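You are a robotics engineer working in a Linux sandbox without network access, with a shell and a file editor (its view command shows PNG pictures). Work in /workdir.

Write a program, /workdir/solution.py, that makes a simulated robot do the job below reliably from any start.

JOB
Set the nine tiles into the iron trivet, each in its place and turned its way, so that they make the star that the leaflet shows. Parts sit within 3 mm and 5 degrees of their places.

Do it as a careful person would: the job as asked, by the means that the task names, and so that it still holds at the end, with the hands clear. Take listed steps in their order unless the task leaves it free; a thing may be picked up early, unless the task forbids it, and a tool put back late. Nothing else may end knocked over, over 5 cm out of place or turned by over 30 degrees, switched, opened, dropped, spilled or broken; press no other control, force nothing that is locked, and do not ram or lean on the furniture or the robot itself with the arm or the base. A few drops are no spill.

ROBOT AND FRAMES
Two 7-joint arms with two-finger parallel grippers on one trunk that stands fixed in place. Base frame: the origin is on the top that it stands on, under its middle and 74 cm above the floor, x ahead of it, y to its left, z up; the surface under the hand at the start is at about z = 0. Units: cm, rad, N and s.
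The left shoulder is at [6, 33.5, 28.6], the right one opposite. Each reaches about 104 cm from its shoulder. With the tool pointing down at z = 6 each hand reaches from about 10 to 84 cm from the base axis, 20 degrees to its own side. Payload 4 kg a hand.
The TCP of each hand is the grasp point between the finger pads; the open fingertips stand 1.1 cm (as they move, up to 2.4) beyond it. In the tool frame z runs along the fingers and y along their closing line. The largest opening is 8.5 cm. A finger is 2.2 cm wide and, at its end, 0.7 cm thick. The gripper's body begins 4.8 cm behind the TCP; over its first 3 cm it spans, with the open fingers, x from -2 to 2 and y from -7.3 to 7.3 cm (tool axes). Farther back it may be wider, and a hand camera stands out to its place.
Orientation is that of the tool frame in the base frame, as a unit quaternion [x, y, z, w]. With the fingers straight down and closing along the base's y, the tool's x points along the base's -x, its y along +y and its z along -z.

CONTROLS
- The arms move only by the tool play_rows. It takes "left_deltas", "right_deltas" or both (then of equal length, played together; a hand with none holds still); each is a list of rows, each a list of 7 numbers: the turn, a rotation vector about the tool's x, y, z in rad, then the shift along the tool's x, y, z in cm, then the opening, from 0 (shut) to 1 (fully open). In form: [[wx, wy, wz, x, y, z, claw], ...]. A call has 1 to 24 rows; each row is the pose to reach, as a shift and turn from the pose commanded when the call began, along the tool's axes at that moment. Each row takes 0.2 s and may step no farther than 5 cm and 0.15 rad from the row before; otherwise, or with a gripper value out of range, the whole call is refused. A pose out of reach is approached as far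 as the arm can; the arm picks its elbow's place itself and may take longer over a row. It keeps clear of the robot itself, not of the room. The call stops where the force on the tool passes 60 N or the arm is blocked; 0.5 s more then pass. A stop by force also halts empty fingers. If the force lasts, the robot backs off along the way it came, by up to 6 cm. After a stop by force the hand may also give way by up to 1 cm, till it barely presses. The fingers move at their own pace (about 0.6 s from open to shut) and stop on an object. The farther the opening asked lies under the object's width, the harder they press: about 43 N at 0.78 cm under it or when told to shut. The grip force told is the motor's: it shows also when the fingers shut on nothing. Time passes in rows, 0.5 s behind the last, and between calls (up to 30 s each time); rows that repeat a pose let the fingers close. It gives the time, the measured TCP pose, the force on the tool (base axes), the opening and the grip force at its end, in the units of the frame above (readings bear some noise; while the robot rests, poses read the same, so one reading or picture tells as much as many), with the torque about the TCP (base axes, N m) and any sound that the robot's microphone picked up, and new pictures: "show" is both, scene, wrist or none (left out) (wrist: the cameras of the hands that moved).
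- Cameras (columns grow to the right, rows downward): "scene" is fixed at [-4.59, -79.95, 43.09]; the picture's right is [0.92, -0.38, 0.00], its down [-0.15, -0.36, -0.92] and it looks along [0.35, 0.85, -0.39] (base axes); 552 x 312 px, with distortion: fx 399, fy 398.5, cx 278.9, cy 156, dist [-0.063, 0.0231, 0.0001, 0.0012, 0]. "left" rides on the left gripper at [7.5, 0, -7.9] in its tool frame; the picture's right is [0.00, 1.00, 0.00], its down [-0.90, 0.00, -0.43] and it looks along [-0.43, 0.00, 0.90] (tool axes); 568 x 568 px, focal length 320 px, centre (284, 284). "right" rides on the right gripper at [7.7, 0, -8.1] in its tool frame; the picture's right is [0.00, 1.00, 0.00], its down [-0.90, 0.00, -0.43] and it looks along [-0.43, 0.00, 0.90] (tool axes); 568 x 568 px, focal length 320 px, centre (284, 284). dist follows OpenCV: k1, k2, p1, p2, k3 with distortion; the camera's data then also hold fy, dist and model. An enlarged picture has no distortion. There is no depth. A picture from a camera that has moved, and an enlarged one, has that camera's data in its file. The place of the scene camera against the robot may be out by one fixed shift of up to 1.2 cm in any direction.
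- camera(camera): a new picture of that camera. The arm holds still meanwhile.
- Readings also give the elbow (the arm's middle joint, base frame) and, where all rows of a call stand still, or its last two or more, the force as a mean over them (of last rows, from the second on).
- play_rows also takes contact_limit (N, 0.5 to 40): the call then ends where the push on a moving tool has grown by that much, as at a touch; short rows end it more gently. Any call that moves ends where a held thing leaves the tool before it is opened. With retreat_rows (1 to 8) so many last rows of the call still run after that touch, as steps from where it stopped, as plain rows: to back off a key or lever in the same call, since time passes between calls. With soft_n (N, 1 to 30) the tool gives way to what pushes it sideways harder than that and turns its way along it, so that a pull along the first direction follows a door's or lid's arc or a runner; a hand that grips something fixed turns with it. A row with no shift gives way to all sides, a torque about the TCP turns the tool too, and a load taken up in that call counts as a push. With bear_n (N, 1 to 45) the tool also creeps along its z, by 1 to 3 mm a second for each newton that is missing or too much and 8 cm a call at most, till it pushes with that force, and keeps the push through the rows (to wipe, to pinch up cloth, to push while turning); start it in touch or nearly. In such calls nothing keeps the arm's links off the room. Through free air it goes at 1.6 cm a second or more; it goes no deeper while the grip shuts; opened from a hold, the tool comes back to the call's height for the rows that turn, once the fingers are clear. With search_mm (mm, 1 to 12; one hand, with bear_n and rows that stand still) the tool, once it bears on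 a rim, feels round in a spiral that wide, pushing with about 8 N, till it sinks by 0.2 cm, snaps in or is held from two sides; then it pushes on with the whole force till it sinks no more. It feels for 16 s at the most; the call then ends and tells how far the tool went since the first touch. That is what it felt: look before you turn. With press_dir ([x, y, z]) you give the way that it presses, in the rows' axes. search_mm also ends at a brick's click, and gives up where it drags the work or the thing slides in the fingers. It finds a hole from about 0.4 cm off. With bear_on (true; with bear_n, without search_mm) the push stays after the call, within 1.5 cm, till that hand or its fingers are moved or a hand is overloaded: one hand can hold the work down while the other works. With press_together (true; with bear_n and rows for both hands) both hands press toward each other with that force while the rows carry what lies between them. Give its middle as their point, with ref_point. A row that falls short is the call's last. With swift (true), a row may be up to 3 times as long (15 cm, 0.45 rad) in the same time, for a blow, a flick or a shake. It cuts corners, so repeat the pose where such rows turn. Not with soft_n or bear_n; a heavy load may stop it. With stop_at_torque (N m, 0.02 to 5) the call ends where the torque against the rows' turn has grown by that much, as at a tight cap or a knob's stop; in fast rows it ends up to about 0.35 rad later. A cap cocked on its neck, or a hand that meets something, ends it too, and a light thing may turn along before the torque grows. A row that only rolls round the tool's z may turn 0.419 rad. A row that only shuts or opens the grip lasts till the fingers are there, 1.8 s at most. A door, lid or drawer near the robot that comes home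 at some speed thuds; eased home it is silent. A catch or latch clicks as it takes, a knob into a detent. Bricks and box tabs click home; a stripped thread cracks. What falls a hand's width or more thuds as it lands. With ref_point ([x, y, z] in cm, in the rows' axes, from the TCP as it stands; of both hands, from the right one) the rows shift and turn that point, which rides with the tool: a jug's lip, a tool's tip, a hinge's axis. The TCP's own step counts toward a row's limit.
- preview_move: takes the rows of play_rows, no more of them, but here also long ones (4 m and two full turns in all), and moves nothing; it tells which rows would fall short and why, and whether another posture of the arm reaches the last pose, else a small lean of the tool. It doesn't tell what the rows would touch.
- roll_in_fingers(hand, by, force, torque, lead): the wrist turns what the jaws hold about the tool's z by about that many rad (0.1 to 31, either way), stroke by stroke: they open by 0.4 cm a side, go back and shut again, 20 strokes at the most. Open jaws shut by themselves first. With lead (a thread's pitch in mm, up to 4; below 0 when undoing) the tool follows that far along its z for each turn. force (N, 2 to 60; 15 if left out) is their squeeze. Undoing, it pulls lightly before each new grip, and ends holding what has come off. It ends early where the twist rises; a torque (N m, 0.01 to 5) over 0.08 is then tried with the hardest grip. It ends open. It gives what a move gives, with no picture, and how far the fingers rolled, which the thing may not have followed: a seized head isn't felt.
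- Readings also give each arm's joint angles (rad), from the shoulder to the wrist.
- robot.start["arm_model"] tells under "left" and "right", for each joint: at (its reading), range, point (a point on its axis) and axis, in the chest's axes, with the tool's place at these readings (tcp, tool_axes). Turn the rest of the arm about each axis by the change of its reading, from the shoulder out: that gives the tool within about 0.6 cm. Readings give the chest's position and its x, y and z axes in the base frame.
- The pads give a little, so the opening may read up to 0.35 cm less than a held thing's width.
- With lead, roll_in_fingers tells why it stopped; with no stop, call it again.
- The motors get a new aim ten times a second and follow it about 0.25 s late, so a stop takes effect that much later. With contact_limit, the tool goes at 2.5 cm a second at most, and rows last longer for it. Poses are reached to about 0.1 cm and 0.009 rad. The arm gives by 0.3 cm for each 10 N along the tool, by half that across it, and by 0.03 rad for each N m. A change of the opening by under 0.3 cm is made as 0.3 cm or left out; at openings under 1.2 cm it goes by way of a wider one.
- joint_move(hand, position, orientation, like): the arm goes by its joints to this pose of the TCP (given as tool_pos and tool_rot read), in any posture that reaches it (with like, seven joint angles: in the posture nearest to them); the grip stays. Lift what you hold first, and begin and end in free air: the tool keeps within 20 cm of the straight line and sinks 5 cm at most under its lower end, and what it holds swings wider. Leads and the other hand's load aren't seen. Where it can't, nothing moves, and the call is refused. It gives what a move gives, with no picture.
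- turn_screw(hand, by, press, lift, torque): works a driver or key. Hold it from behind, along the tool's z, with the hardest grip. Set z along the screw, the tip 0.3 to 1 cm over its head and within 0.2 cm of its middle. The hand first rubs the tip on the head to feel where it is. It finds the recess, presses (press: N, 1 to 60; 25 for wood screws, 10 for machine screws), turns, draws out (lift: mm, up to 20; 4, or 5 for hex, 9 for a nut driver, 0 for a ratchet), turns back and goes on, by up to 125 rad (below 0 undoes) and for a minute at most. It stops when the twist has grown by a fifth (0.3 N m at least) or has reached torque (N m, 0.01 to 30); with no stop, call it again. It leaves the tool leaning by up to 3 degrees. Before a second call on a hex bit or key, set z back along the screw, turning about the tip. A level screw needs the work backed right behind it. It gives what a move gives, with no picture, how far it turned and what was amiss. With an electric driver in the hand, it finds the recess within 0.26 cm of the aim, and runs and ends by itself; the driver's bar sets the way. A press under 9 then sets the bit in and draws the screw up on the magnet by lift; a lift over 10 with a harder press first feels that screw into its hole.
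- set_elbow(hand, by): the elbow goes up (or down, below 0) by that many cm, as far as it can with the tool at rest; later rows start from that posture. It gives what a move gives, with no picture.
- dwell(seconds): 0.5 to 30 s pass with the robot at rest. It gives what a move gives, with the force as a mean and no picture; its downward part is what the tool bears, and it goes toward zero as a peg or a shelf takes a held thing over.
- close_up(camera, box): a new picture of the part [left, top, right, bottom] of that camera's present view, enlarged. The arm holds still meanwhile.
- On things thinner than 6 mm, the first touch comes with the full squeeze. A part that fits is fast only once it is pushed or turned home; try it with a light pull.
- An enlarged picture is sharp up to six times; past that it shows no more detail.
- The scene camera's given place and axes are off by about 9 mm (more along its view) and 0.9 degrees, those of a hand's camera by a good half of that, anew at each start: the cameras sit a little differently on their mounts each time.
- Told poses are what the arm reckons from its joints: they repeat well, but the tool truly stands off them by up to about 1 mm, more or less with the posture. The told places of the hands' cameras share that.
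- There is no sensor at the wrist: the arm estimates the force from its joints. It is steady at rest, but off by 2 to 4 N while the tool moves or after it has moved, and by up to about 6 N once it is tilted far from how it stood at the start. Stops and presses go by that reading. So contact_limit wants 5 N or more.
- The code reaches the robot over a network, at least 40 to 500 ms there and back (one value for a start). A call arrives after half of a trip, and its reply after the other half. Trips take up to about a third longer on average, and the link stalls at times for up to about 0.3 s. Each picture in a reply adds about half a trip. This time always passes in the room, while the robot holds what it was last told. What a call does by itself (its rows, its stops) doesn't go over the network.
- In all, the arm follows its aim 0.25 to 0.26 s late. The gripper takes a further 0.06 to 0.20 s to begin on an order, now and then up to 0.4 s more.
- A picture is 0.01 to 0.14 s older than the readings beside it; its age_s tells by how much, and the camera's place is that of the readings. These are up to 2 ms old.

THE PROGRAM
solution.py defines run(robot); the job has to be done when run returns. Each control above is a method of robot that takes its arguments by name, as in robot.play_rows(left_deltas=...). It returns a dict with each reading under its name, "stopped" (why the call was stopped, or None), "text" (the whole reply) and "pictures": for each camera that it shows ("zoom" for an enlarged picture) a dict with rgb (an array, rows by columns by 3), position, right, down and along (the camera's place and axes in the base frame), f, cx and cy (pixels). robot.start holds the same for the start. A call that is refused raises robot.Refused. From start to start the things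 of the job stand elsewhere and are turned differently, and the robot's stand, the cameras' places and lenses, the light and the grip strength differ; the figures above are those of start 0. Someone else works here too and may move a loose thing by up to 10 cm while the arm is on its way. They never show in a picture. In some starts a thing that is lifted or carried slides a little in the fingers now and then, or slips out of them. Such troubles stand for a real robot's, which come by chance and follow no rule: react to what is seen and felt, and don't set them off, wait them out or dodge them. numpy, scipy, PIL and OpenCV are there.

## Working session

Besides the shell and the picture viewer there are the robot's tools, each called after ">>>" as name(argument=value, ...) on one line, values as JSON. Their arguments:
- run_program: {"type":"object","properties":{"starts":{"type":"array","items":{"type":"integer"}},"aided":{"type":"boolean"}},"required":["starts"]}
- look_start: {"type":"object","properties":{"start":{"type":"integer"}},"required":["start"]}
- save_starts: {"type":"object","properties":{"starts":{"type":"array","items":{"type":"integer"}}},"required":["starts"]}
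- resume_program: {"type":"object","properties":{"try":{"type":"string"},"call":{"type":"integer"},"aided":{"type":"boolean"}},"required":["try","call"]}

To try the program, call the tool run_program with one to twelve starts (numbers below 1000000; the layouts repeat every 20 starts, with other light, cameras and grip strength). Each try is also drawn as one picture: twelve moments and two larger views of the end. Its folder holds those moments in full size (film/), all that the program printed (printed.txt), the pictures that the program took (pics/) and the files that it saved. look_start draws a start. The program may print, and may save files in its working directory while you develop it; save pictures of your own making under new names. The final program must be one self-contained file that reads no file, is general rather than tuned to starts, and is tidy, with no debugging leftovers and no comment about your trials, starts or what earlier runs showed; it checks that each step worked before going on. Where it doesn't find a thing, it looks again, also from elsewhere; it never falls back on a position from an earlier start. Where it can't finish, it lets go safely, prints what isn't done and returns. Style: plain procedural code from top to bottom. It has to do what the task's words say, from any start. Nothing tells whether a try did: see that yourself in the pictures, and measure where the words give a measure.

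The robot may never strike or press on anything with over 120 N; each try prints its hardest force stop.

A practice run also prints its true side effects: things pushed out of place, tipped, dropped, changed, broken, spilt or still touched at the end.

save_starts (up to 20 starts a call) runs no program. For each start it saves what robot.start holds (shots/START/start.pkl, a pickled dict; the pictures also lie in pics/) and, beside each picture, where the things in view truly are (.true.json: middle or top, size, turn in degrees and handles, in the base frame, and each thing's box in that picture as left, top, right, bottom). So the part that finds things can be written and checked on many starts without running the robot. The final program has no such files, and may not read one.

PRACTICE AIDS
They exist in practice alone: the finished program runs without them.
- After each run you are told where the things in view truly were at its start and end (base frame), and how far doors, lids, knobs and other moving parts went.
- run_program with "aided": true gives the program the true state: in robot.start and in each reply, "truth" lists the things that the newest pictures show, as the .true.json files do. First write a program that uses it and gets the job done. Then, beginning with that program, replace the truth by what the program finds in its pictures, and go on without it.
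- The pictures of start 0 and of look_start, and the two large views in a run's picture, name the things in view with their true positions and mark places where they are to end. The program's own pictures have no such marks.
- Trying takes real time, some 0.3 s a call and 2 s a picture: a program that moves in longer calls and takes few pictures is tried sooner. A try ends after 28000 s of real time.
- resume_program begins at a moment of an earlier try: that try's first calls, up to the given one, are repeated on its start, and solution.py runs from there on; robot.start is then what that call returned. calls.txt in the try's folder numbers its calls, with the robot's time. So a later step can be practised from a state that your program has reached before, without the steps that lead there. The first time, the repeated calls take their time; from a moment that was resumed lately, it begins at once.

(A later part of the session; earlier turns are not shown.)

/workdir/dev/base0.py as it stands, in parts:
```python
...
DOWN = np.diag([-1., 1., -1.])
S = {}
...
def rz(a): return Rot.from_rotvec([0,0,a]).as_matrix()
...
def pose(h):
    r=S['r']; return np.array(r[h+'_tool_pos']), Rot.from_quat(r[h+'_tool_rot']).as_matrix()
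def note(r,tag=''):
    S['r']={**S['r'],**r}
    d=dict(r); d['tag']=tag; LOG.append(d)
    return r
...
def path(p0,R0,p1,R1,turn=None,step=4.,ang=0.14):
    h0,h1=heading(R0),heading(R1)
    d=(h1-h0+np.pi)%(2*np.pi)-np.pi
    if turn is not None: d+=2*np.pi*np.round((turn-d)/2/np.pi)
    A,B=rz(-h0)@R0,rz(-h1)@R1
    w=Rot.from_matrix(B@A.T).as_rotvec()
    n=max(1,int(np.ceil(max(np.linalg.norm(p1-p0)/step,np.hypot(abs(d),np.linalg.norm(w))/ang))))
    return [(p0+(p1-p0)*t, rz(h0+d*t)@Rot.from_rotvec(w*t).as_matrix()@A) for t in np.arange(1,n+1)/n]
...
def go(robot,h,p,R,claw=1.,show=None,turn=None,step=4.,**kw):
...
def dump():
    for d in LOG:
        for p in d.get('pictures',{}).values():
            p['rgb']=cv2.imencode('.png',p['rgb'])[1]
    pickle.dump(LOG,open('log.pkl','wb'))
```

View /workdir/tmp/a.png

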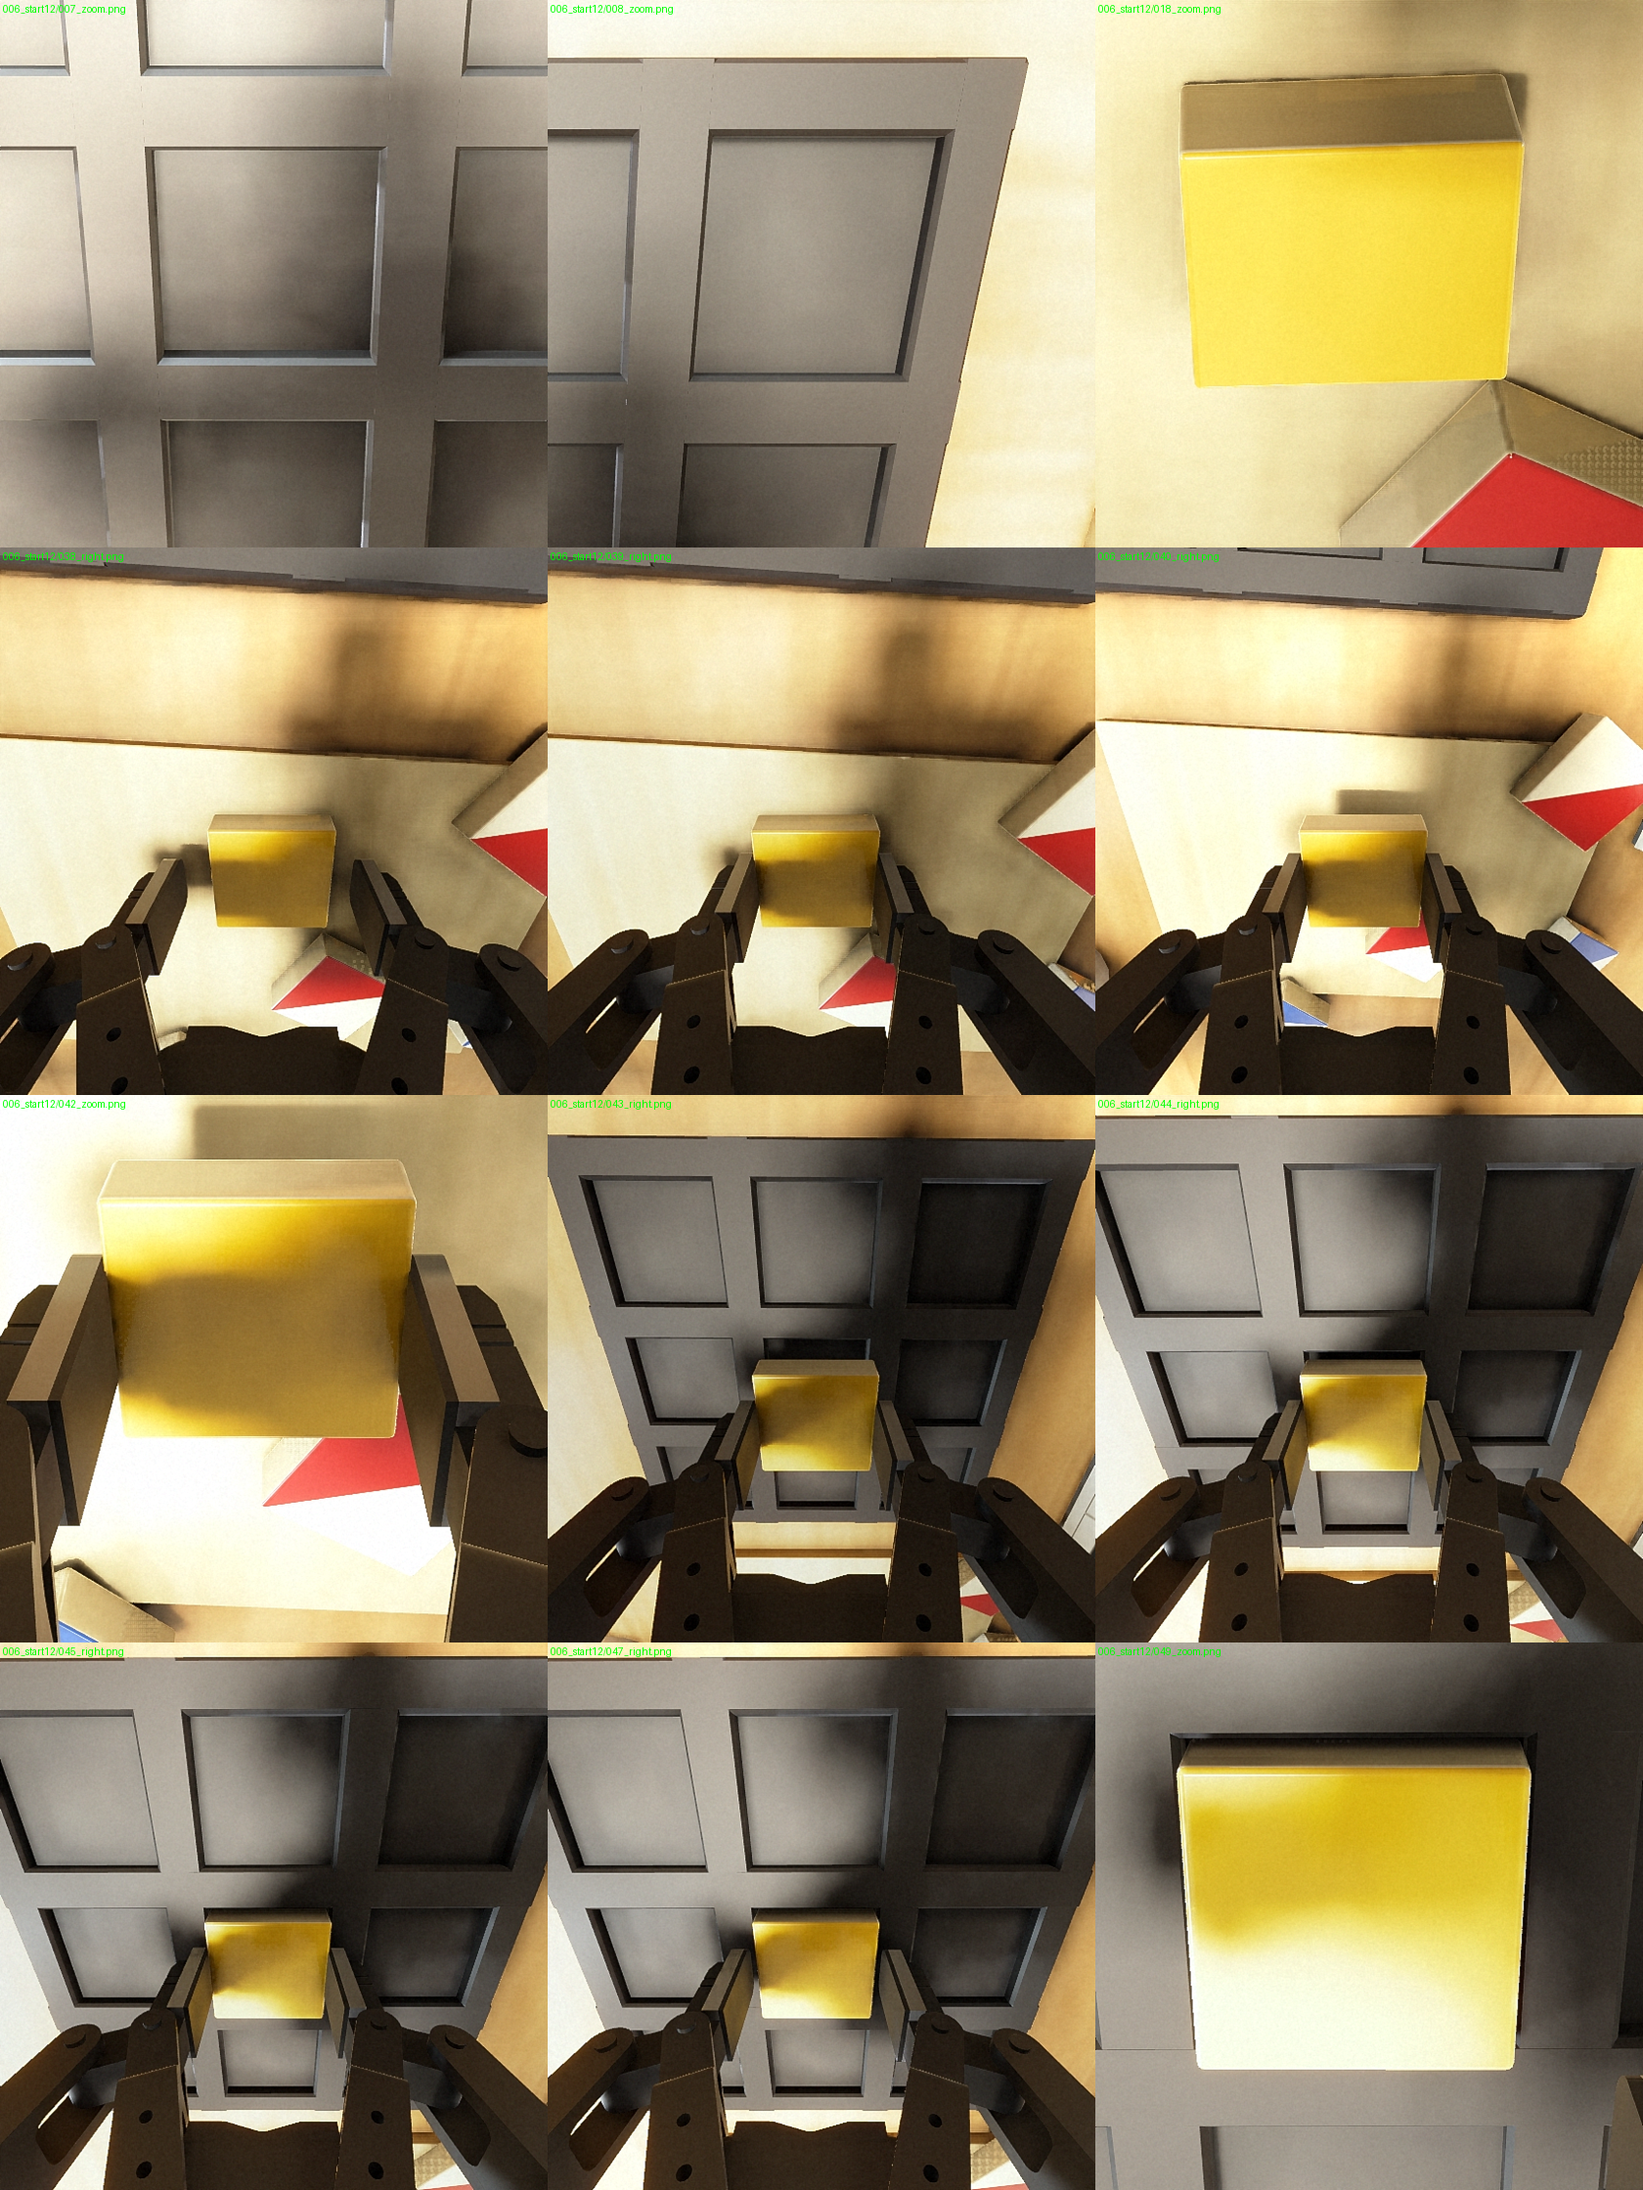

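```bash
cd /workdir; cat > tmp/kin.py <<'EOF'
import pickle,numpy as np,sys,time
sys.path.insert(0,'dev')
from base0 import *
np.set_printoptions(precision=2,suppress=True,linewidth=200)
def rotm(v):
    return cv2.Rodrigues(np.asarray(v,float))[0]
def fk(M,q):
    R=np.eye(3);t=np.array([0,0,28.58]);P=[];A=[]
    for p,a,q0,qq in zip(M['point'],M['axis'],M['at'],q):
        p=np.array(p);a=np.array(a)
        P.append(R@p+t);A.append(R@a)
        Q=rotm(a*(qq-q0)); t=t+R@(p-Q@p); R=R@Q
    return R@M['tcp']+t,R@np.array(M['tool_axes']).T,np.array(P),np.array(A)
def track(M,q,ps):
    q=np.array(q,float)
    for p,R in ps:
        for it in range(2):
            pp,RR,P,A=fk(M,q)
            J=np.vstack([np.cross(A,pp-P).T/100,A.T])
            e=np.r_[(p-pp)/100,cv2.Rodrigues(R@RR.T)[0].ravel()]
            q+=J.T@np.linalg.solve(J@J.T+1e-5*np.eye(6),e)
    return q
for run,h in (('005_start12','left'),('006_start12','right')):
    L=pickle.load(open(f'runs/{run}/log.pkl','rb')); M=L[0]['arm_model'][h]
    prev=L[0]
    for d in L[1:]:
        if h+'_tool_pos' not in d: continue
        p0,R0=np.array(prev[h+'_tool_pos']),Rot.from_quat(prev[h+'_tool_rot']).as_matrix()
        p1,R1=np.array(d[h+'_tool_pos']),Rot.from_quat(d[h+'_tool_rot']).as_matrix()
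        if d['tag']==h:
            q=track(M,prev[h+'_joint angles'],path(p0,R0,p1,R1))
            print(np.array(d[h+'_joint angles']),q-d[h+'_joint angles'],fk(M,d[h+'_joint angles'])[0]-p1)
        prev=d
EOF
python3 tmp/kin.py | head -42
cat > tmp/geo.py <<'EOF'
import pickle,numpy as np,cv2,json
from PIL import Image
def load(f):
    c=json.load(open(f+'.json')); c={k:np.array(v) if isinstance(v,list) else v for k,v in c.items()}; c['rgb']=np.array(Image.open(f+'.png').convert('RGB')); return c
def rect(p,c,z,half,n=800):
    u,v=np.meshgrid(np.linspace(-half,half,n),np.linspace(-half,half,n))
    P=np.stack([c[0]+v,c[1]+u,u*0+z],-1)-p['position']
    X=P@p['right']/(P@p['along'])*p['f']+p['cx'];Y=P@p['down']/(P@p['along'])*p['f']+p['cy']
    im=cv2.remap(p['rgb'],X.astype('f4'),Y.astype('f4'),cv2.INTER_CUBIC)
    for k in np.arange(-int(half),int(half)+.1,.5):
        i=int(round((k+half)/2/half*(n-1))); L=14 if k%1==0 else 6
        cv2.line(im,(i,n//2-L),(i,n//2+L),(255,0,0),1); cv2.line(im,(n//2-L,i),(n//2+L,i),(255,0,0),1)
    return im
a=rect(load('runs/006_start12/pics/007_zoom'),(26.5,0),1.7,5)
b=rect(load('runs/006_start12/pics/008_zoom'),(20,6.5),1.7,5)
c=cv2.resize(load('runs/006_start12/pics/040_right')['rgb'][0:100,368:568],None,fx=4,fy=4,interpolation=cv2.INTER_CUBIC)
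d=cv2.resize(np.array(Image.open('shots/10/pics/000_scene.png').convert('RGB'))[0:100,170:370],None,fx=4,fy=4,interpolation=cv2.INTER_CUBIC)
Image.fromarray(np.vstack([np.hstack([a,b]),np.hstack([c,d])])).save('tmp/a.png')
EOF
python3 tmp/geo.py
```

```text
[-0.11  0.1  -0.53  1.6   0.05  1.45  2.72] [-0. -0. -0.  0. -0. -0.  0.] [ 0.03  0.02 -0.02]
[-0.1  -0.09 -0.54  1.82 -0.04  1.4   2.72] [-0.01  0.   -0.01  0.    0.   -0.    0.  ] [-0.02 -0.03  0.05]
[ 0.45  0.39 -0.71  1.93  0.32  0.93  1.82] [-0.02  0.   -0.02  0.    0.01  0.   -0.01] [ 0.06 -0.06  0.01]
[ 0.72  0.33 -0.35  1.94  0.14  0.9   0.43] [ 0.01 -0.    0.01 -0.   -0.01 -0.    0.01] [ 0.01  0.08 -0.03]
[ 0.97  0.3  -0.03  1.96  0.01  0.88 -0.97] [ 0.01  0.    0.01 -0.   -0.01 -0.    0.  ] [-0.02  0.06  0.02]
[ 1.23  0.3   0.29  1.96 -0.1   0.89 -2.44] [ 0.01  0.    0.01  0.   -0.    0.    0.  ] [ 0.05 -0.02  0.02]
[ 1.18  0.53  0.25  2.1  -0.24  0.54 -2.31] [-0.02 -0.   -0.02 -0.    0.02 -0.   -0.02] [ 0.02  0.07 -0.03]
[ 0.86  0.53 -0.18  2.08  0.18  0.54 -1.13] [-0.01  0.   -0.02  0.    0.02  0.   -0.02] [ 0.03 -0.    0.01]
[ 0.07  0.45 -0.25  2.3   0.27  0.42 -0.5 ] [ 0.01 -0.    0.02 -0.   -0.02 -0.    0.02] [-0.04 -0.   -0.04]
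[-0.09  0.39 -0.26  2.44  0.29  0.34 -0.38] [-0.  0. -0. -0.  0.  0. -0.] [0.04 0.01 0.01]
[-0.16  0.48 -0.34  2.41  0.17  0.62 -0.29] [-0.01  0.   -0.01  0.    0.01  0.   -0.01] [-0.01 -0.01  0.01]
[-0.49  0.62 -0.81  2.4   0.51  0.72  0.81] [ 0. -0.  0.  0. -0. -0.  0.] [ 0.   -0.02 -0.01]
[-0.68  0.85 -1.18  2.39  0.79  0.93  1.8 ] [-0.    0.01 -0.01 -0.    0.    0.01 -0.01] [-0.03  0.05 -0.  ]
[-0.72  0.98 -1.34  2.39  0.89  1.06  2.24] [ 0.   -0.01  0.01  0.   -0.   -0.01  0.01] [-0.    0.02  0.01]
[ 0.32  0.89 -1.11  2.01  1.02  0.95  1.55] [ 0. -0.  0.  0. -0. -0.  0.] [-0.05 -0.01 -0.03]
[ 0.28  0.96 -1.22  2.01  1.09  1.05  2.09] [-0.    0.01 -0.01 -0.    0.01  0.01 -0.01] [-0.06  0.01 -0.02]
[ 0.26  1.04 -1.31  2.    1.15  1.14  2.54] [ 0.   -0.    0.   -0.   -0.   -0.01  0.  ] [ 0.03  0.02 -0.04]
[ 0.37  0.83 -1.02  2.01  0.95  0.88  1.21] [-0.01  0.01 -0.01 -0.    0.01  0.01 -0.01] [ 0.01 -0.03 -0.01]
[ 0.25  0.72 -1.2   1.92  0.77  1.06  1.36] [ 0.   -0.01  0.01  0.   -0.01 -0.01  0.01] [ 0.02  0.02 -0.03]
[-0.43  0.44 -1.1   1.36  0.39  1.56  2.51] [-0.    0.   -0.01  0.    0.    0.   -0.  ] [-0.02  0.06  0.01]
[-0.85 -0.18 -1.1   1.81 -0.16  1.42  2.92] [-0.14 -0.07 -0.04  0.   -0.07  0.02  0.11] [-0.01 -0.   -0.01]
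[ 0.38  0.59 -0.92  1.92  0.58  0.92  1.55] [-1.85 -1.2  -1.18  0.   -1.22  0.07  1.26] [ 0.07 -0.    0.01]
[ 0.66  0.46 -0.48  1.94  0.29  0.81  0.27] [-0.  0. -0. -0.  0. -0. -0.] [-0.06 -0.04 -0.02]
[ 0.95  0.41 -0.07  1.96  0.03  0.78 -1.04] [ 0.  0.  0. -0. -0.  0. -0.] [-0.04 -0.03 -0.  ]
[ 0.45  0.44 -0.44  2.3   0.41  0.48  0.35] [ 0. -0.  0.  0. -0. -0.  0.] [0.07 0.02 0.04]
[ 1.09  0.49 -0.4   2.17  0.37  0.55 -0.2 ] [-0. -0. -0.  0.  0. -0.  0.] [-0.06  0.08 -0.  ]
[ 1.16  0.61 -0.3   2.21  0.46  0.38 -0.27] [-0.  0. -0. -0.  0.  0. -0.] [-0.01  0.01  0.02]
[ 1.18  0.61 -0.29  2.21  0.46  0.38 -0.28] [ 0.  0.  0.  0.  0. -0. -0.] [0.02 0.02 0.04]
[ 1.2   0.62 -0.26  2.22  0.47  0.36 -0.3 ] [-0. -0. -0. -0.  0.  0.  0.] [-0.05 -0.02 -0.02]
[ 1.16  0.61 -0.3   2.21  0.46  0.38 -0.26] [-0.  0. -0.  0.  0. -0.  0.] [ 0.04 -0.01  0.03]
[ 1.17  0.61 -0.29  2.22  0.46  0.37 -0.27] [-0.01  0.   -0.   -0.   -0.    0.    0.  ] [-0.04 -0.01 -0.02]
[ 1.18  0.62 -0.28  2.22  0.47  0.36 -0.28] [ 0. -0.  0.  0.  0. -0. -0.] [-0.02  0.04  0.01]
[ 1.16  0.61 -0.3   2.21  0.46  0.38 -0.27] [-0.  0. -0. -0.  0.  0. -0.] [ 0.01 -0.02  0.01]
[ 1.17  0.61 -0.29  2.21  0.46  0.39 -0.27] [ 0.  0.  0.  0.  0. -0. -0.] [0.05 0.01 0.03]
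[ 1.18  0.61 -0.29  2.21  0.46  0.38 -0.28] [ 0. -0.  0. -0.  0.  0. -0.] [-0.   -0.04 -0.03]
[ 1.18  0.61 -0.29  2.21  0.46  0.38 -0.28] [ 0. -0.  0. -0.  0.  0. -0.] [-0.05 -0.   -0.01]
[ 1.16  0.61 -0.3   2.21  0.46  0.38 -0.27] [ 0.  0.  0.  0.  0. -0. -0.] [0.06 0.03 0.05]
[ 1.18  0.63 -0.27  2.22  0.48  0.34 -0.28] [-0. -0. -0.  0.  0. -0. -0.] [ 0.01  0.03 -0.01]
[ 1.09  0.49 -0.4   2.17  0.38  0.54 -0.21] [-0.  0. -0. -0.  0.  0. -0.] [ 0.03 -0.09 -0.  ]
[ 0.11  0.4  -0.48  2.4   0.45  0.42  0.65] [ 0.  0. -0. -0. -0.  0.  0.] [-0.   -0.03  0.  ]
[ 0.29  0.53 -0.27  2.44  0.6   0.23  0.5 ] [-0.   -0.   -0.   -0.    0.01  0.   -0.01] [-0.05 -0.01 -0.02]
[ 0.14  0.43 -0.45  2.4   0.49  0.39  0.61] [-0.01  0.   -0.01 -0.    0.02  0.   -0.02] [0.03 0.06 0.04]
```

View /workdir/tmp/a.png

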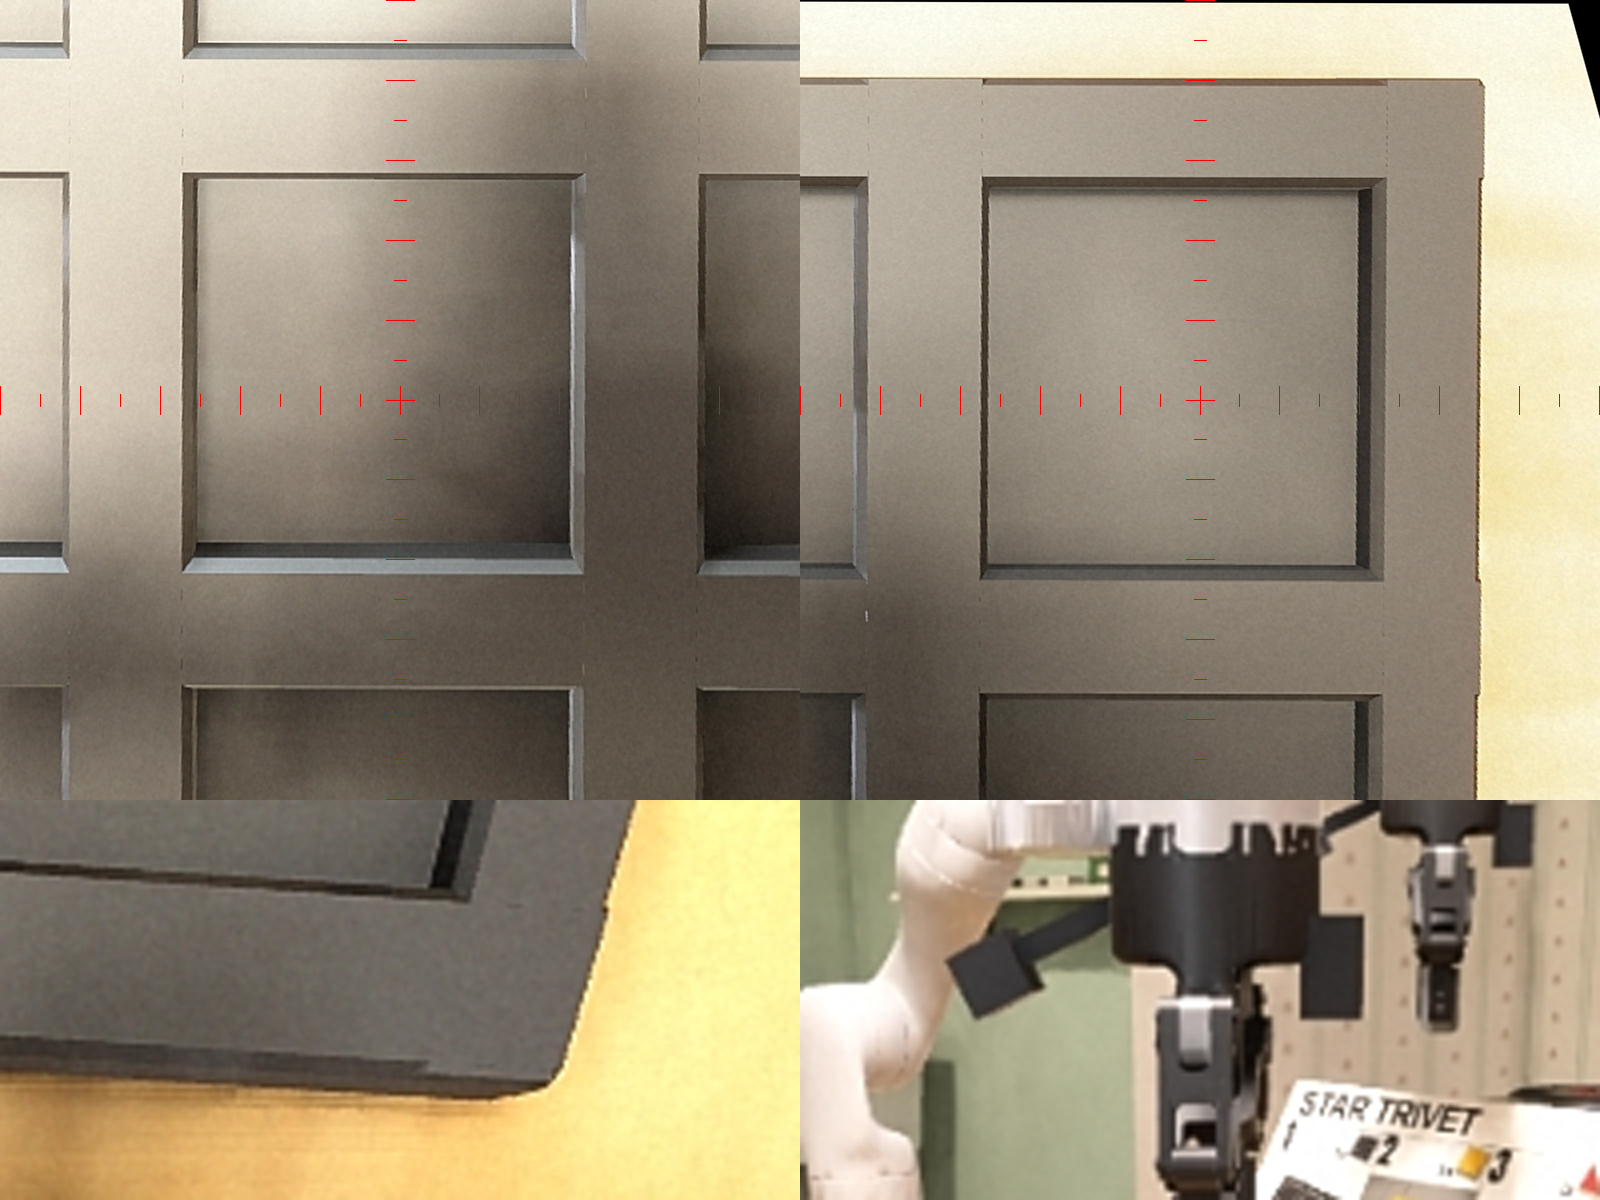

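```bash
cd /workdir; cat > dev/exp3.py <<'EOF'
def tr(r): print('    ',[ (t['centre'],t['yaw'],t['tilt'],t['foot_top_z']) for t in r['truth'] if t['name']=='centre tile'],r['right_gripper_width'],r['right_grasp_force'],r['right_tool_pos'],r['right_wrist_force'])
def run(robot):
    S['r']=dict(robot.start); note(robot.start,'start')
    for h,sg in (('left',1),('right',-1)):
        p,R=pose(h)
        go(robot,h,[p[0]-3,p[1],36],R)
    go(robot,'left',[32,36,30],rz(0.8)@DOWN)
    h='right'
    R=rz(np.radians(-87))@DOWN
    go(robot,h,[30,-20,24],R)
    r=go(robot,h,[29,-20.4,8],R,claw=0.8)
    r=go(robot,h,[29,-20.4,3.7],R,claw=0.8,step=1)
    r=note(robot.play_rows(right_deltas=[[0,0,0,0,0,0,0.45]]*2))
    r=go(robot,h,[29,-20.4,7],R,claw=0.45,step=1); tr(r)
    R=rz(np.radians(-90))@DOWN
    r=go(robot,h,[26.5,0,7],R,claw=0.45)
    for off,lim in (((0,0),None),((0,0),12),((.15,0),12),((0,.15),12),((.15,0),None),((0,.2),None),((.3,0),12)):
        print('OFF',off,lim)
        r=go(robot,h,[26.5+off[0],off[1],5],R,claw=0.45,step=1)
        r=go(robot,h,[26.5+off[0],off[1],5],R,claw=0.45,step=1,show='wrist'); tr(r)
        kw={'contact_limit':lim} if lim else {}
        r=go(robot,h,[26.5+off[0],off[1],3.85],R,claw=0.45,step=0.2,show='wrist',**kw); tr(r)
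    r=note(robot.play_rows(right_deltas=[[0,0,0,0,0,0,0.64]]*2,show='wrist')); tr(r)
    r=go(robot,h,[26.5,0,10],R,claw=0.64,step=1,show='wrist'); tr(r)
    r=go(robot,h,[26.5,0,4],R,claw=0.68,step=1)
    r=note(robot.play_rows(right_deltas=[[0,0,0,0,0,0,0.45]]*2,show='wrist')); tr(r)
    r=go(robot,h,[26.5,0,6],R,claw=0.45,step=.5,show='wrist'); tr(r)
    r=note(robot.play_rows(right_deltas=[[0,0,0,0,0,0,0.8]]*2,show='wrist')); tr(r); print(r['text'])
    dump()
EOF
cat dev/base0.py dev/exp3.py > solution.py
```

```text
(no output)
```

>>> run_program(starts=[12], aided=true)

```text
start 12: the program ran to its end; ended at 57 s after 36 calls; force stops 0; side effects: none; picture: runs/007_start12/film.png
truly, at the start (base frame, cm): iron trivet middle [26.5, 0.0, 0.9], turned -90.0 degrees; centre tile middle [29.0, -20.4, 1.6], turned -87.0 degrees; star point tile middle [22.0, 29.6, 1.6], turned 4.0 degrees; corner tile middle [25.2, 19.0, 1.6], turned 100.0 degrees; star point tile middle [32.9, 15.1, 1.5], turned -101.0 degrees; corner tile middle [23.7, -35.8, 1.3], turned -142.0 degrees; star point tile middle [39.5, -17.2, 1.6], turned 58.0 degrees; corner tile middle [30.5, 27.6, 1.6], turned 45.0 degrees; star point tile middle [32.6, -27.6, 1.6], turned -120.0 degrees; corner tile middle [42.5, -29.1, 1.5], turned -121.0 degrees; star trivet leaflet middle [54.0, 0.0, 13.3], turned -90.0 degrees; right tile board middle [29.0, -25.0, 0.4], turned -90.0 degrees; left tile board middle [27.0, 25.0, 0.4], turned -90.0 degrees
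truly, at the end (base frame, cm): iron trivet middle [26.5, 0.0, 0.9], turned -90.0 degrees; centre tile middle [26.5, 0.0, 1.9], turned -89.0 degrees; star point tile middle [22.0, 29.6, 1.6], turned 4.0 degrees; corner tile middle [25.2, 19.0, 1.6], turned 100.0 degrees; star point tile middle [32.9, 15.1, 1.5], turned -101.0 degrees; corner tile middle [23.7, -35.8, 1.3], turned -142.0 degrees; star point tile middle [39.5, -17.2, 1.6], turned 58.0 degrees; corner tile middle [30.5, 27.6, 1.6], turned 45.0 degrees; star point tile middle [32.6, -27.6, 1.6], turned -120.0 degrees; corner tile middle [42.5, -29.1, 1.5], turned -121.0 degrees; left tile board middle [27.0, 25.0, 0.4], turned -90.0 degrees; right tile board middle [29.0, -25.0, 0.4], turned -90.0 degrees; star trivet leaflet middle [54.0, 0.0, 13.3], turned -90.0 degrees
 [26.81, -17.89, 61.89] F [0.2, 0.8, -2.0] t 43.7 None
     [([26.9, 0.0, 2.9], -90.0, 0, [2.1, 3.6])] 4.8 37.3 [26.88, -0.05, 5.04] [0.2, 0.8, -2.0]
right [26.8  0.   3.8] hd -1.57 err [-0.05 -0.07  0.74] [ 0.    -0.003 -0.003] q [0.667, 0.67, -0.485, 2.026, 0.565, 0.576, 0.021] el [26.8, -17.49, 61.71] F [-0.4, -1.2, 1.9] t 45.8 stopped in row 6 (right hand): the force on the tool changed by as much as was asked; the commanded pose now lies on the row's line, as far along as the tool got
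     [([26.8, 0.0, 2.4], -90.0, 0, [1.7, 3.2])] 4.8 37.1 [26.75, -0.07, 4.59] [-0.4, -1.2, 1.9]
     [([26.8, 0.0, 2.2], -90.0, 7, [1.1, 3.2])] 5.52 0.1 [26.78, -0.03, 4.61] [-0.1, -2.3, 0.5]
right [26.5  0.  10. ] hd -1.57 err [-0.01  0.06 -0.01] [ 0.    -0.003 -0.003] q [0.602, 0.565, -0.581, 1.983, 0.466, 0.724, 0.101] el [24.7, -20.89, 64.29] F [0.2, -0.1, -1.3] t 49.4 None
     [([26.8, 0.0, 2.2], -90.0, 7, [1.1, 3.2])] 5.52 0.0 [26.49, 0.06, 9.99] [0.2, -0.1, -1.3]
right [26.5  0.   4. ] hd -1.57 err [-0.05 -0.04 -0.05] [-0.003 -0.     0.003] q [0.682, 0.682, -0.471, 2.032, 0.572, 0.562, 0.014] el [26.82, -16.81, 61.41] F [-0.9, -0.9, -0.8] t 51.5 None
     [([26.5, 0.0, 2.0], -90.0, 4, [1.1, 3.0])] 4.84 38.8 [26.46, -0.02, 3.99] [-0.3, -0.9, 0.1]
right [26.5  0.   6. ] hd -1.57 err [ 0.1  -0.06 -0.02] [-0.003 -0.     0.001] q [0.651, 0.644, -0.511, 2.016, 0.536, 0.618, 0.049] el [26.31, -18.3, 62.39] F [1.1, -0.2, -0.2] t 54.9 None
     [([26.6, -0.1, 3.9], -90.0, 2, [3.1, 4.8])] 4.8 37.8 [26.6, -0.06, 5.98] [1.1, -0.2, -0.2]
     [([26.5, 0.0, 1.9], -89.0, 0, [1.1, 2.6])] 6.8 0.0 [26.55, -0.03, 6.0] [0.8, 0.4, 0.8]
t: 56.4
left_tool_pos: [31.95, 35.96, 30.02]
left_tool_rot: [-0.391, 0.921, 0.0, -0.001]
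left_wrist_force: [0.4, 1.6, 0.0]
left_mean force: [0.42, 1.58, 0.11]
left_wrist_torque: [-0.4, 0.21, -0.04]
left_gripper_width: 8.51
left_grasp_force: 0.1
left_joint angles: [-0.386, -0.087, -0.241, 1.962, -0.023, 1.264, 2.492]
left_elbow: [2.3, 32.08, 70.49]
right_tool_pos: [26.55, -0.03, 6.0]
right_tool_rot: [0.707, 0.708, -0.001, 0.002]
right_wrist_force: [0.8, 0.4, 0.8]
right_mean force: [0.81, 0.37, 0.63]
right_wrist_torque: [-0.09, 0.1, -0.29]
right_gripper_width: 6.8
right_grasp_force: 0.0
right_joint angles: [0.653, 0.642, -0.511, 2.016, 0.536, 0.618, 0.049]
right_elbow: [26.2, -18.31, 62.39]
right joints allow a turn about the tool's z of: [4.712, -3.665]
chest position: [0.01, -0.01, 28.59]
chest axes: [[1.0, 0.0, 0.0], [0.0, 1.0, 0.0], [0.0, 0.0, 1.0]]
```

```bash
cd /workdir; sed -E 's/ q \[.*\] el \[[^]]*\]//' runs/007_start12/printed.txt | cut -c1-170 | head -70
```

```text
left [38.1 20.6 36. ] hd -0.00 err [-0.05  0.07  0.02] [ 0.    -0.004  0.   ] F [1.7, 1.9, 0.0] t 0.9 None
right [ 46.8 -22.   36. ] hd -0.00 err [-0.03  0.02  0.04] [-0.    -0.004 -0.   ] F [-0.8, -0.2, -0.9] t 2.2 None
left [32 36 30] hd 0.80 err [-0.05 -0.02  0.02] [-0.004 -0.002  0.006] F [0.4, 2.0, 0.1] t 4.2 None
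right [ 30 -20  24] hd -1.52 err [-0.06 -0.02  0.01] [-0.007  0.004 -0.001] F [-0.1, 0.0, 0.8] t 7.1 None
right [ 29.  -20.4   8. ] hd -1.52 err [ 0.13  0.17 -0.01] [ 0.004  0.004 -0.001] F [-0.6, 1.9, 0.1] t 8.9 None
right [ 29.  -20.4   3.7] hd -1.52 err [-0.04 -0.01 -0.02] [ 0.003 -0.006 -0.   ] F [0.7, 0.3, -0.1] t 10.6 None
right [ 29.  -20.4   7. ] hd -1.52 err [-0.04  0.01  0.06] [ 0.003  0.    -0.   ] F [-0.3, -1.5, -2.1] t 13.7 None
     [([29.0, -20.4, 4.9], -87.0, 0, [4.1, 5.7])] 4.8 37.1 [28.96, -20.39, 7.06] [-0.3, -1.5, -2.1]
right [26.5  0.   7. ] hd -1.57 err [-0.01 -0.02 -0.19] [0.    0.    0.003] F [0.7, 0.3, -0.6] t 15.8 None
OFF (0, 0) None
right [26.5  0.   5. ] hd -1.57 err [ 0.07 -0.02  0.02] [-0.007 -0.001  0.001] F [0.5, -0.5, -0.7] t 17.0 None
right [26.5  0.   5. ] hd -1.57 err [-0.05  0.05  0.02] [ 0.003  0.    -0.006] F [0.6, -1.3, -1.4] t 17.9 None
     [([26.5, 0.1, 2.9], -90.0, 0, [2.1, 3.6])] 4.8 37.1 [26.45, 0.05, 5.02] [0.6, -1.3, -1.4]
right [26.5  0.   3.8] hd -1.57 err [ 0.05 -0.03  0.16] [ 0.001 -0.001  0.003] F [-0.7, 0.4, 3.1] t 20.0 None
     [([26.6, 0.0, 1.9], -90.0, 0, [1.1, 2.6])] 4.8 37.5 [26.55, -0.03, 4.01] [-0.7, 0.4, 3.1]
OFF (0, 0) 12
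right [26.5  0.   5. ] hd -1.57 err [-0.02  0.02 -0.16] [-0.     0.003  0.003] F [-0.2, -1.1, -1.3] t 21.1 None
right [26.5  0.   5. ] hd -1.57 err [ 0.06  0.02 -0.06] [-0.     0.003 -0.007] F [0.6, -0.9, -1.1] t 22.1 None
     [([26.6, 0.0, 2.8], -90.0, 0, [2.0, 3.6])] 4.8 37.9 [26.56, 0.02, 4.94] [0.6, -0.9, -1.1]
right [26.5  0.   3.8] hd -1.57 err [-0.03 -0.05  0.15] [ 0.    -0.006 -0.   ] F [1.8, -0.4, 0.9] t 24.2 None
     [([26.5, 0.0, 1.9], -90.0, 0, [1.1, 2.6])] 4.8 37.5 [26.47, -0.05, 4.0] [1.8, -0.4, 0.9]
OFF (0.15, 0) 12
right [26.6  0.   5. ] hd -1.57 err [ 0.06 -0.01 -0.05] [-0.     0.006  0.003] F [-0.6, -0.5, -2.2] t 25.4 None
right [26.6  0.   5. ] hd -1.57 err [-0.06 -0.   -0.07] [ 0.    -0.003  0.001] F [0.4, -1.7, -1.7] t 26.4 None
     [([26.6, 0.0, 2.8], -90.0, 0, [2.0, 3.5])] 4.8 36.9 [26.59, -0.0, 4.93] [0.4, -1.7, -1.7]
right [26.6  0.   3.8] hd -1.57 err [-0.11  0.    0.15] [ 0.    -0.003 -0.   ] F [-4.1, -1.3, 4.8] t 28.5 None
     [([26.6, 0.0, 1.9], -90.0, 0, [1.1, 2.6])] 4.8 37.1 [26.54, 0.0, 4.0] [-4.1, -1.3, 4.8]
OFF (0, 0.15) 12
right [26.5  0.2  5. ] hd -1.57 err [ 0.1   0.03 -0.11] [-0.003 -0.    -0.   ] F [-0.7, -1.6, -1.9] t 29.8 None
right [26.5  0.2  5. ] hd -1.57 err [-0.01  0.02 -0.05] [-0.001  0.001  0.003] F [-0.5, -2.2, -1.6] t 30.7 None
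     [([26.5, 0.2, 2.8], -90.0, 0, [2.0, 3.6])] 4.8 37.3 [26.49, 0.17, 4.95] [-0.5, -2.2, -1.6]
right [26.5  0.2  3.8] hd -1.57 err [ 0.01 -0.09  0.15] [-0.001 -0.001 -0.   ] F [-0.3, -3.7, 5.0] t 32.8 None
     [([26.5, 0.1, 1.9], -90.0, 0, [1.1, 2.6])] 4.8 36.5 [26.51, 0.06, 4.0] [-0.3, -3.7, 5.0]
OFF (0.15, 0) None
right [26.6  0.   5. ] hd -1.57 err [ 0.    0.07 -0.14] [ 0.006  0.    -0.   ] F [0.5, -1.1, -2.1] t 34.1 None
right [26.6  0.   5. ] hd -1.57 err [ 0.03  0.02 -0.01] [-0.003 -0.    -0.   ] F [0.0, 0.5, -2.2] t 35.0 None
     [([26.7, 0.0, 2.9], -90.0, 0, [2.1, 3.6])] 4.8 36.9 [26.68, 0.02, 4.99] [0.0, 0.5, -2.2]
right [26.6  0.   3.8] hd -1.57 err [-0.08 -0.06  0.15] [-0.003 -0.    -0.   ] F [-3.0, -0.2, 2.6] t 37.1 None
     [([26.6, 0.0, 1.9], -90.0, 0, [1.1, 2.6])] 4.8 37.2 [26.57, -0.06, 4.0] [-3.0, -0.2, 2.6]
OFF (0, 0.2) None
right [26.5  0.2  5. ] hd -1.57 err [ 0.07  0.05 -0.09] [ 0.006  0.    -0.   ] F [0.0, -1.2, -1.3] t 38.4 None
right [26.5  0.2  5. ] hd -1.57 err [-0.03 -0.05 -0.04] [-0.004  0.001  0.001] F [-0.2, -2.6, -1.2] t 39.4 None
     [([26.5, 0.2, 2.8], -90.0, 0, [2.0, 3.6])] 4.8 37.0 [26.47, 0.15, 4.96] [-0.2, -2.6, -1.2]
right [26.5  0.2  3.8] hd -1.57 err [ 0.   -0.13  0.15] [ 0.    -0.003 -0.   ] F [-2.1, -4.4, 5.0] t 41.5 None
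     [([26.5, 0.1, 1.9], -90.0, 0, [1.1, 2.6])] 4.8 37.2 [26.5, 0.07, 4.0] [-2.1, -4.4, 5.0]
OFF (0.3, 0) 12
right [26.8  0.   5. ] hd -1.57 err [-0.02  0.18 -0.14] [ 0.003  0.    -0.001] F [0.4, 0.8, -2.3] t 42.8 None
right [26.8  0.   5. ] hd -1.57 err [ 0.08 -0.05  0.04] [ 0.003  0.    -0.001] F [0.2, 0.8, -2.0] t 43.7 None
     [([26.9, 0.0, 2.9], -90.0, 0, [2.1, 3.6])] 4.8 37.3 [26.88, -0.05, 5.04] [0.2, 0.8, -2.0]
right [26.8  0.   3.8] hd -1.57 err [-0.05 -0.07  0.74] [ 0.    -0.003 -0.003] F [-0.4, -1.2, 1.9] t 45.8 stopped in row 6 (right hand): the force on the tool changed by 
     [([26.8, 0.0, 2.4], -90.0, 0, [1.7, 3.2])] 4.8 37.1 [26.75, -0.07, 4.59] [-0.4, -1.2, 1.9]
     [([26.8, 0.0, 2.2], -90.0, 7, [1.1, 3.2])] 5.52 0.1 [26.78, -0.03, 4.61] [-0.1, -2.3, 0.5]
right [26.5  0.  10. ] hd -1.57 err [-0.01  0.06 -0.01] [ 0.    -0.003 -0.003] F [0.2, -0.1, -1.3] t 49.4 None
     [([26.8, 0.0, 2.2], -90.0, 7, [1.1, 3.2])] 5.52 0.0 [26.49, 0.06, 9.99] [0.2, -0.1, -1.3]
right [26.5  0.   4. ] hd -1.57 err [-0.05 -0.04 -0.05] [-0.003 -0.     0.003] F [-0.9, -0.9, -0.8] t 51.5 None
     [([26.5, 0.0, 2.0], -90.0, 4, [1.1, 3.0])] 4.84 38.8 [26.46, -0.02, 3.99] [-0.3, -0.9, 0.1]
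right [26.5  0.   6. ] hd -1.57 err [ 0.1  -0.06 -0.02] [-0.003 -0.     0.001] F [1.1, -0.2, -0.2] t 54.9 None
     [([26.6, -0.1, 3.9], -90.0, 2, [3.1, 4.8])] 4.8 37.8 [26.6, -0.06, 5.98] [1.1, -0.2, -0.2]
     [([26.5, 0.0, 1.9], -89.0, 0, [1.1, 2.6])] 6.8 0.0 [26.55, -0.03, 6.0] [0.8, 0.4, 0.8]
t: 56.4
left_tool_pos: [31.95, 35.96, 30.02]
left_tool_rot: [-0.391, 0.921, 0.0, -0.001]
left_wrist_force: [0.4, 1.6, 0.0]
left_mean force: [0.42, 1.58, 0.11]
left_wrist_torque: [-0.4, 0.21, -0.04]
left_gripper_width: 8.51
left_grasp_force: 0.1
left_joint angles: [-0.386, -0.087, -0.241, 1.962, -0.023, 1.264, 2.492]
left_elbow: [2.3, 32.08, 70.49]
right_tool_pos: [26.55, -0.03, 6.0]
```

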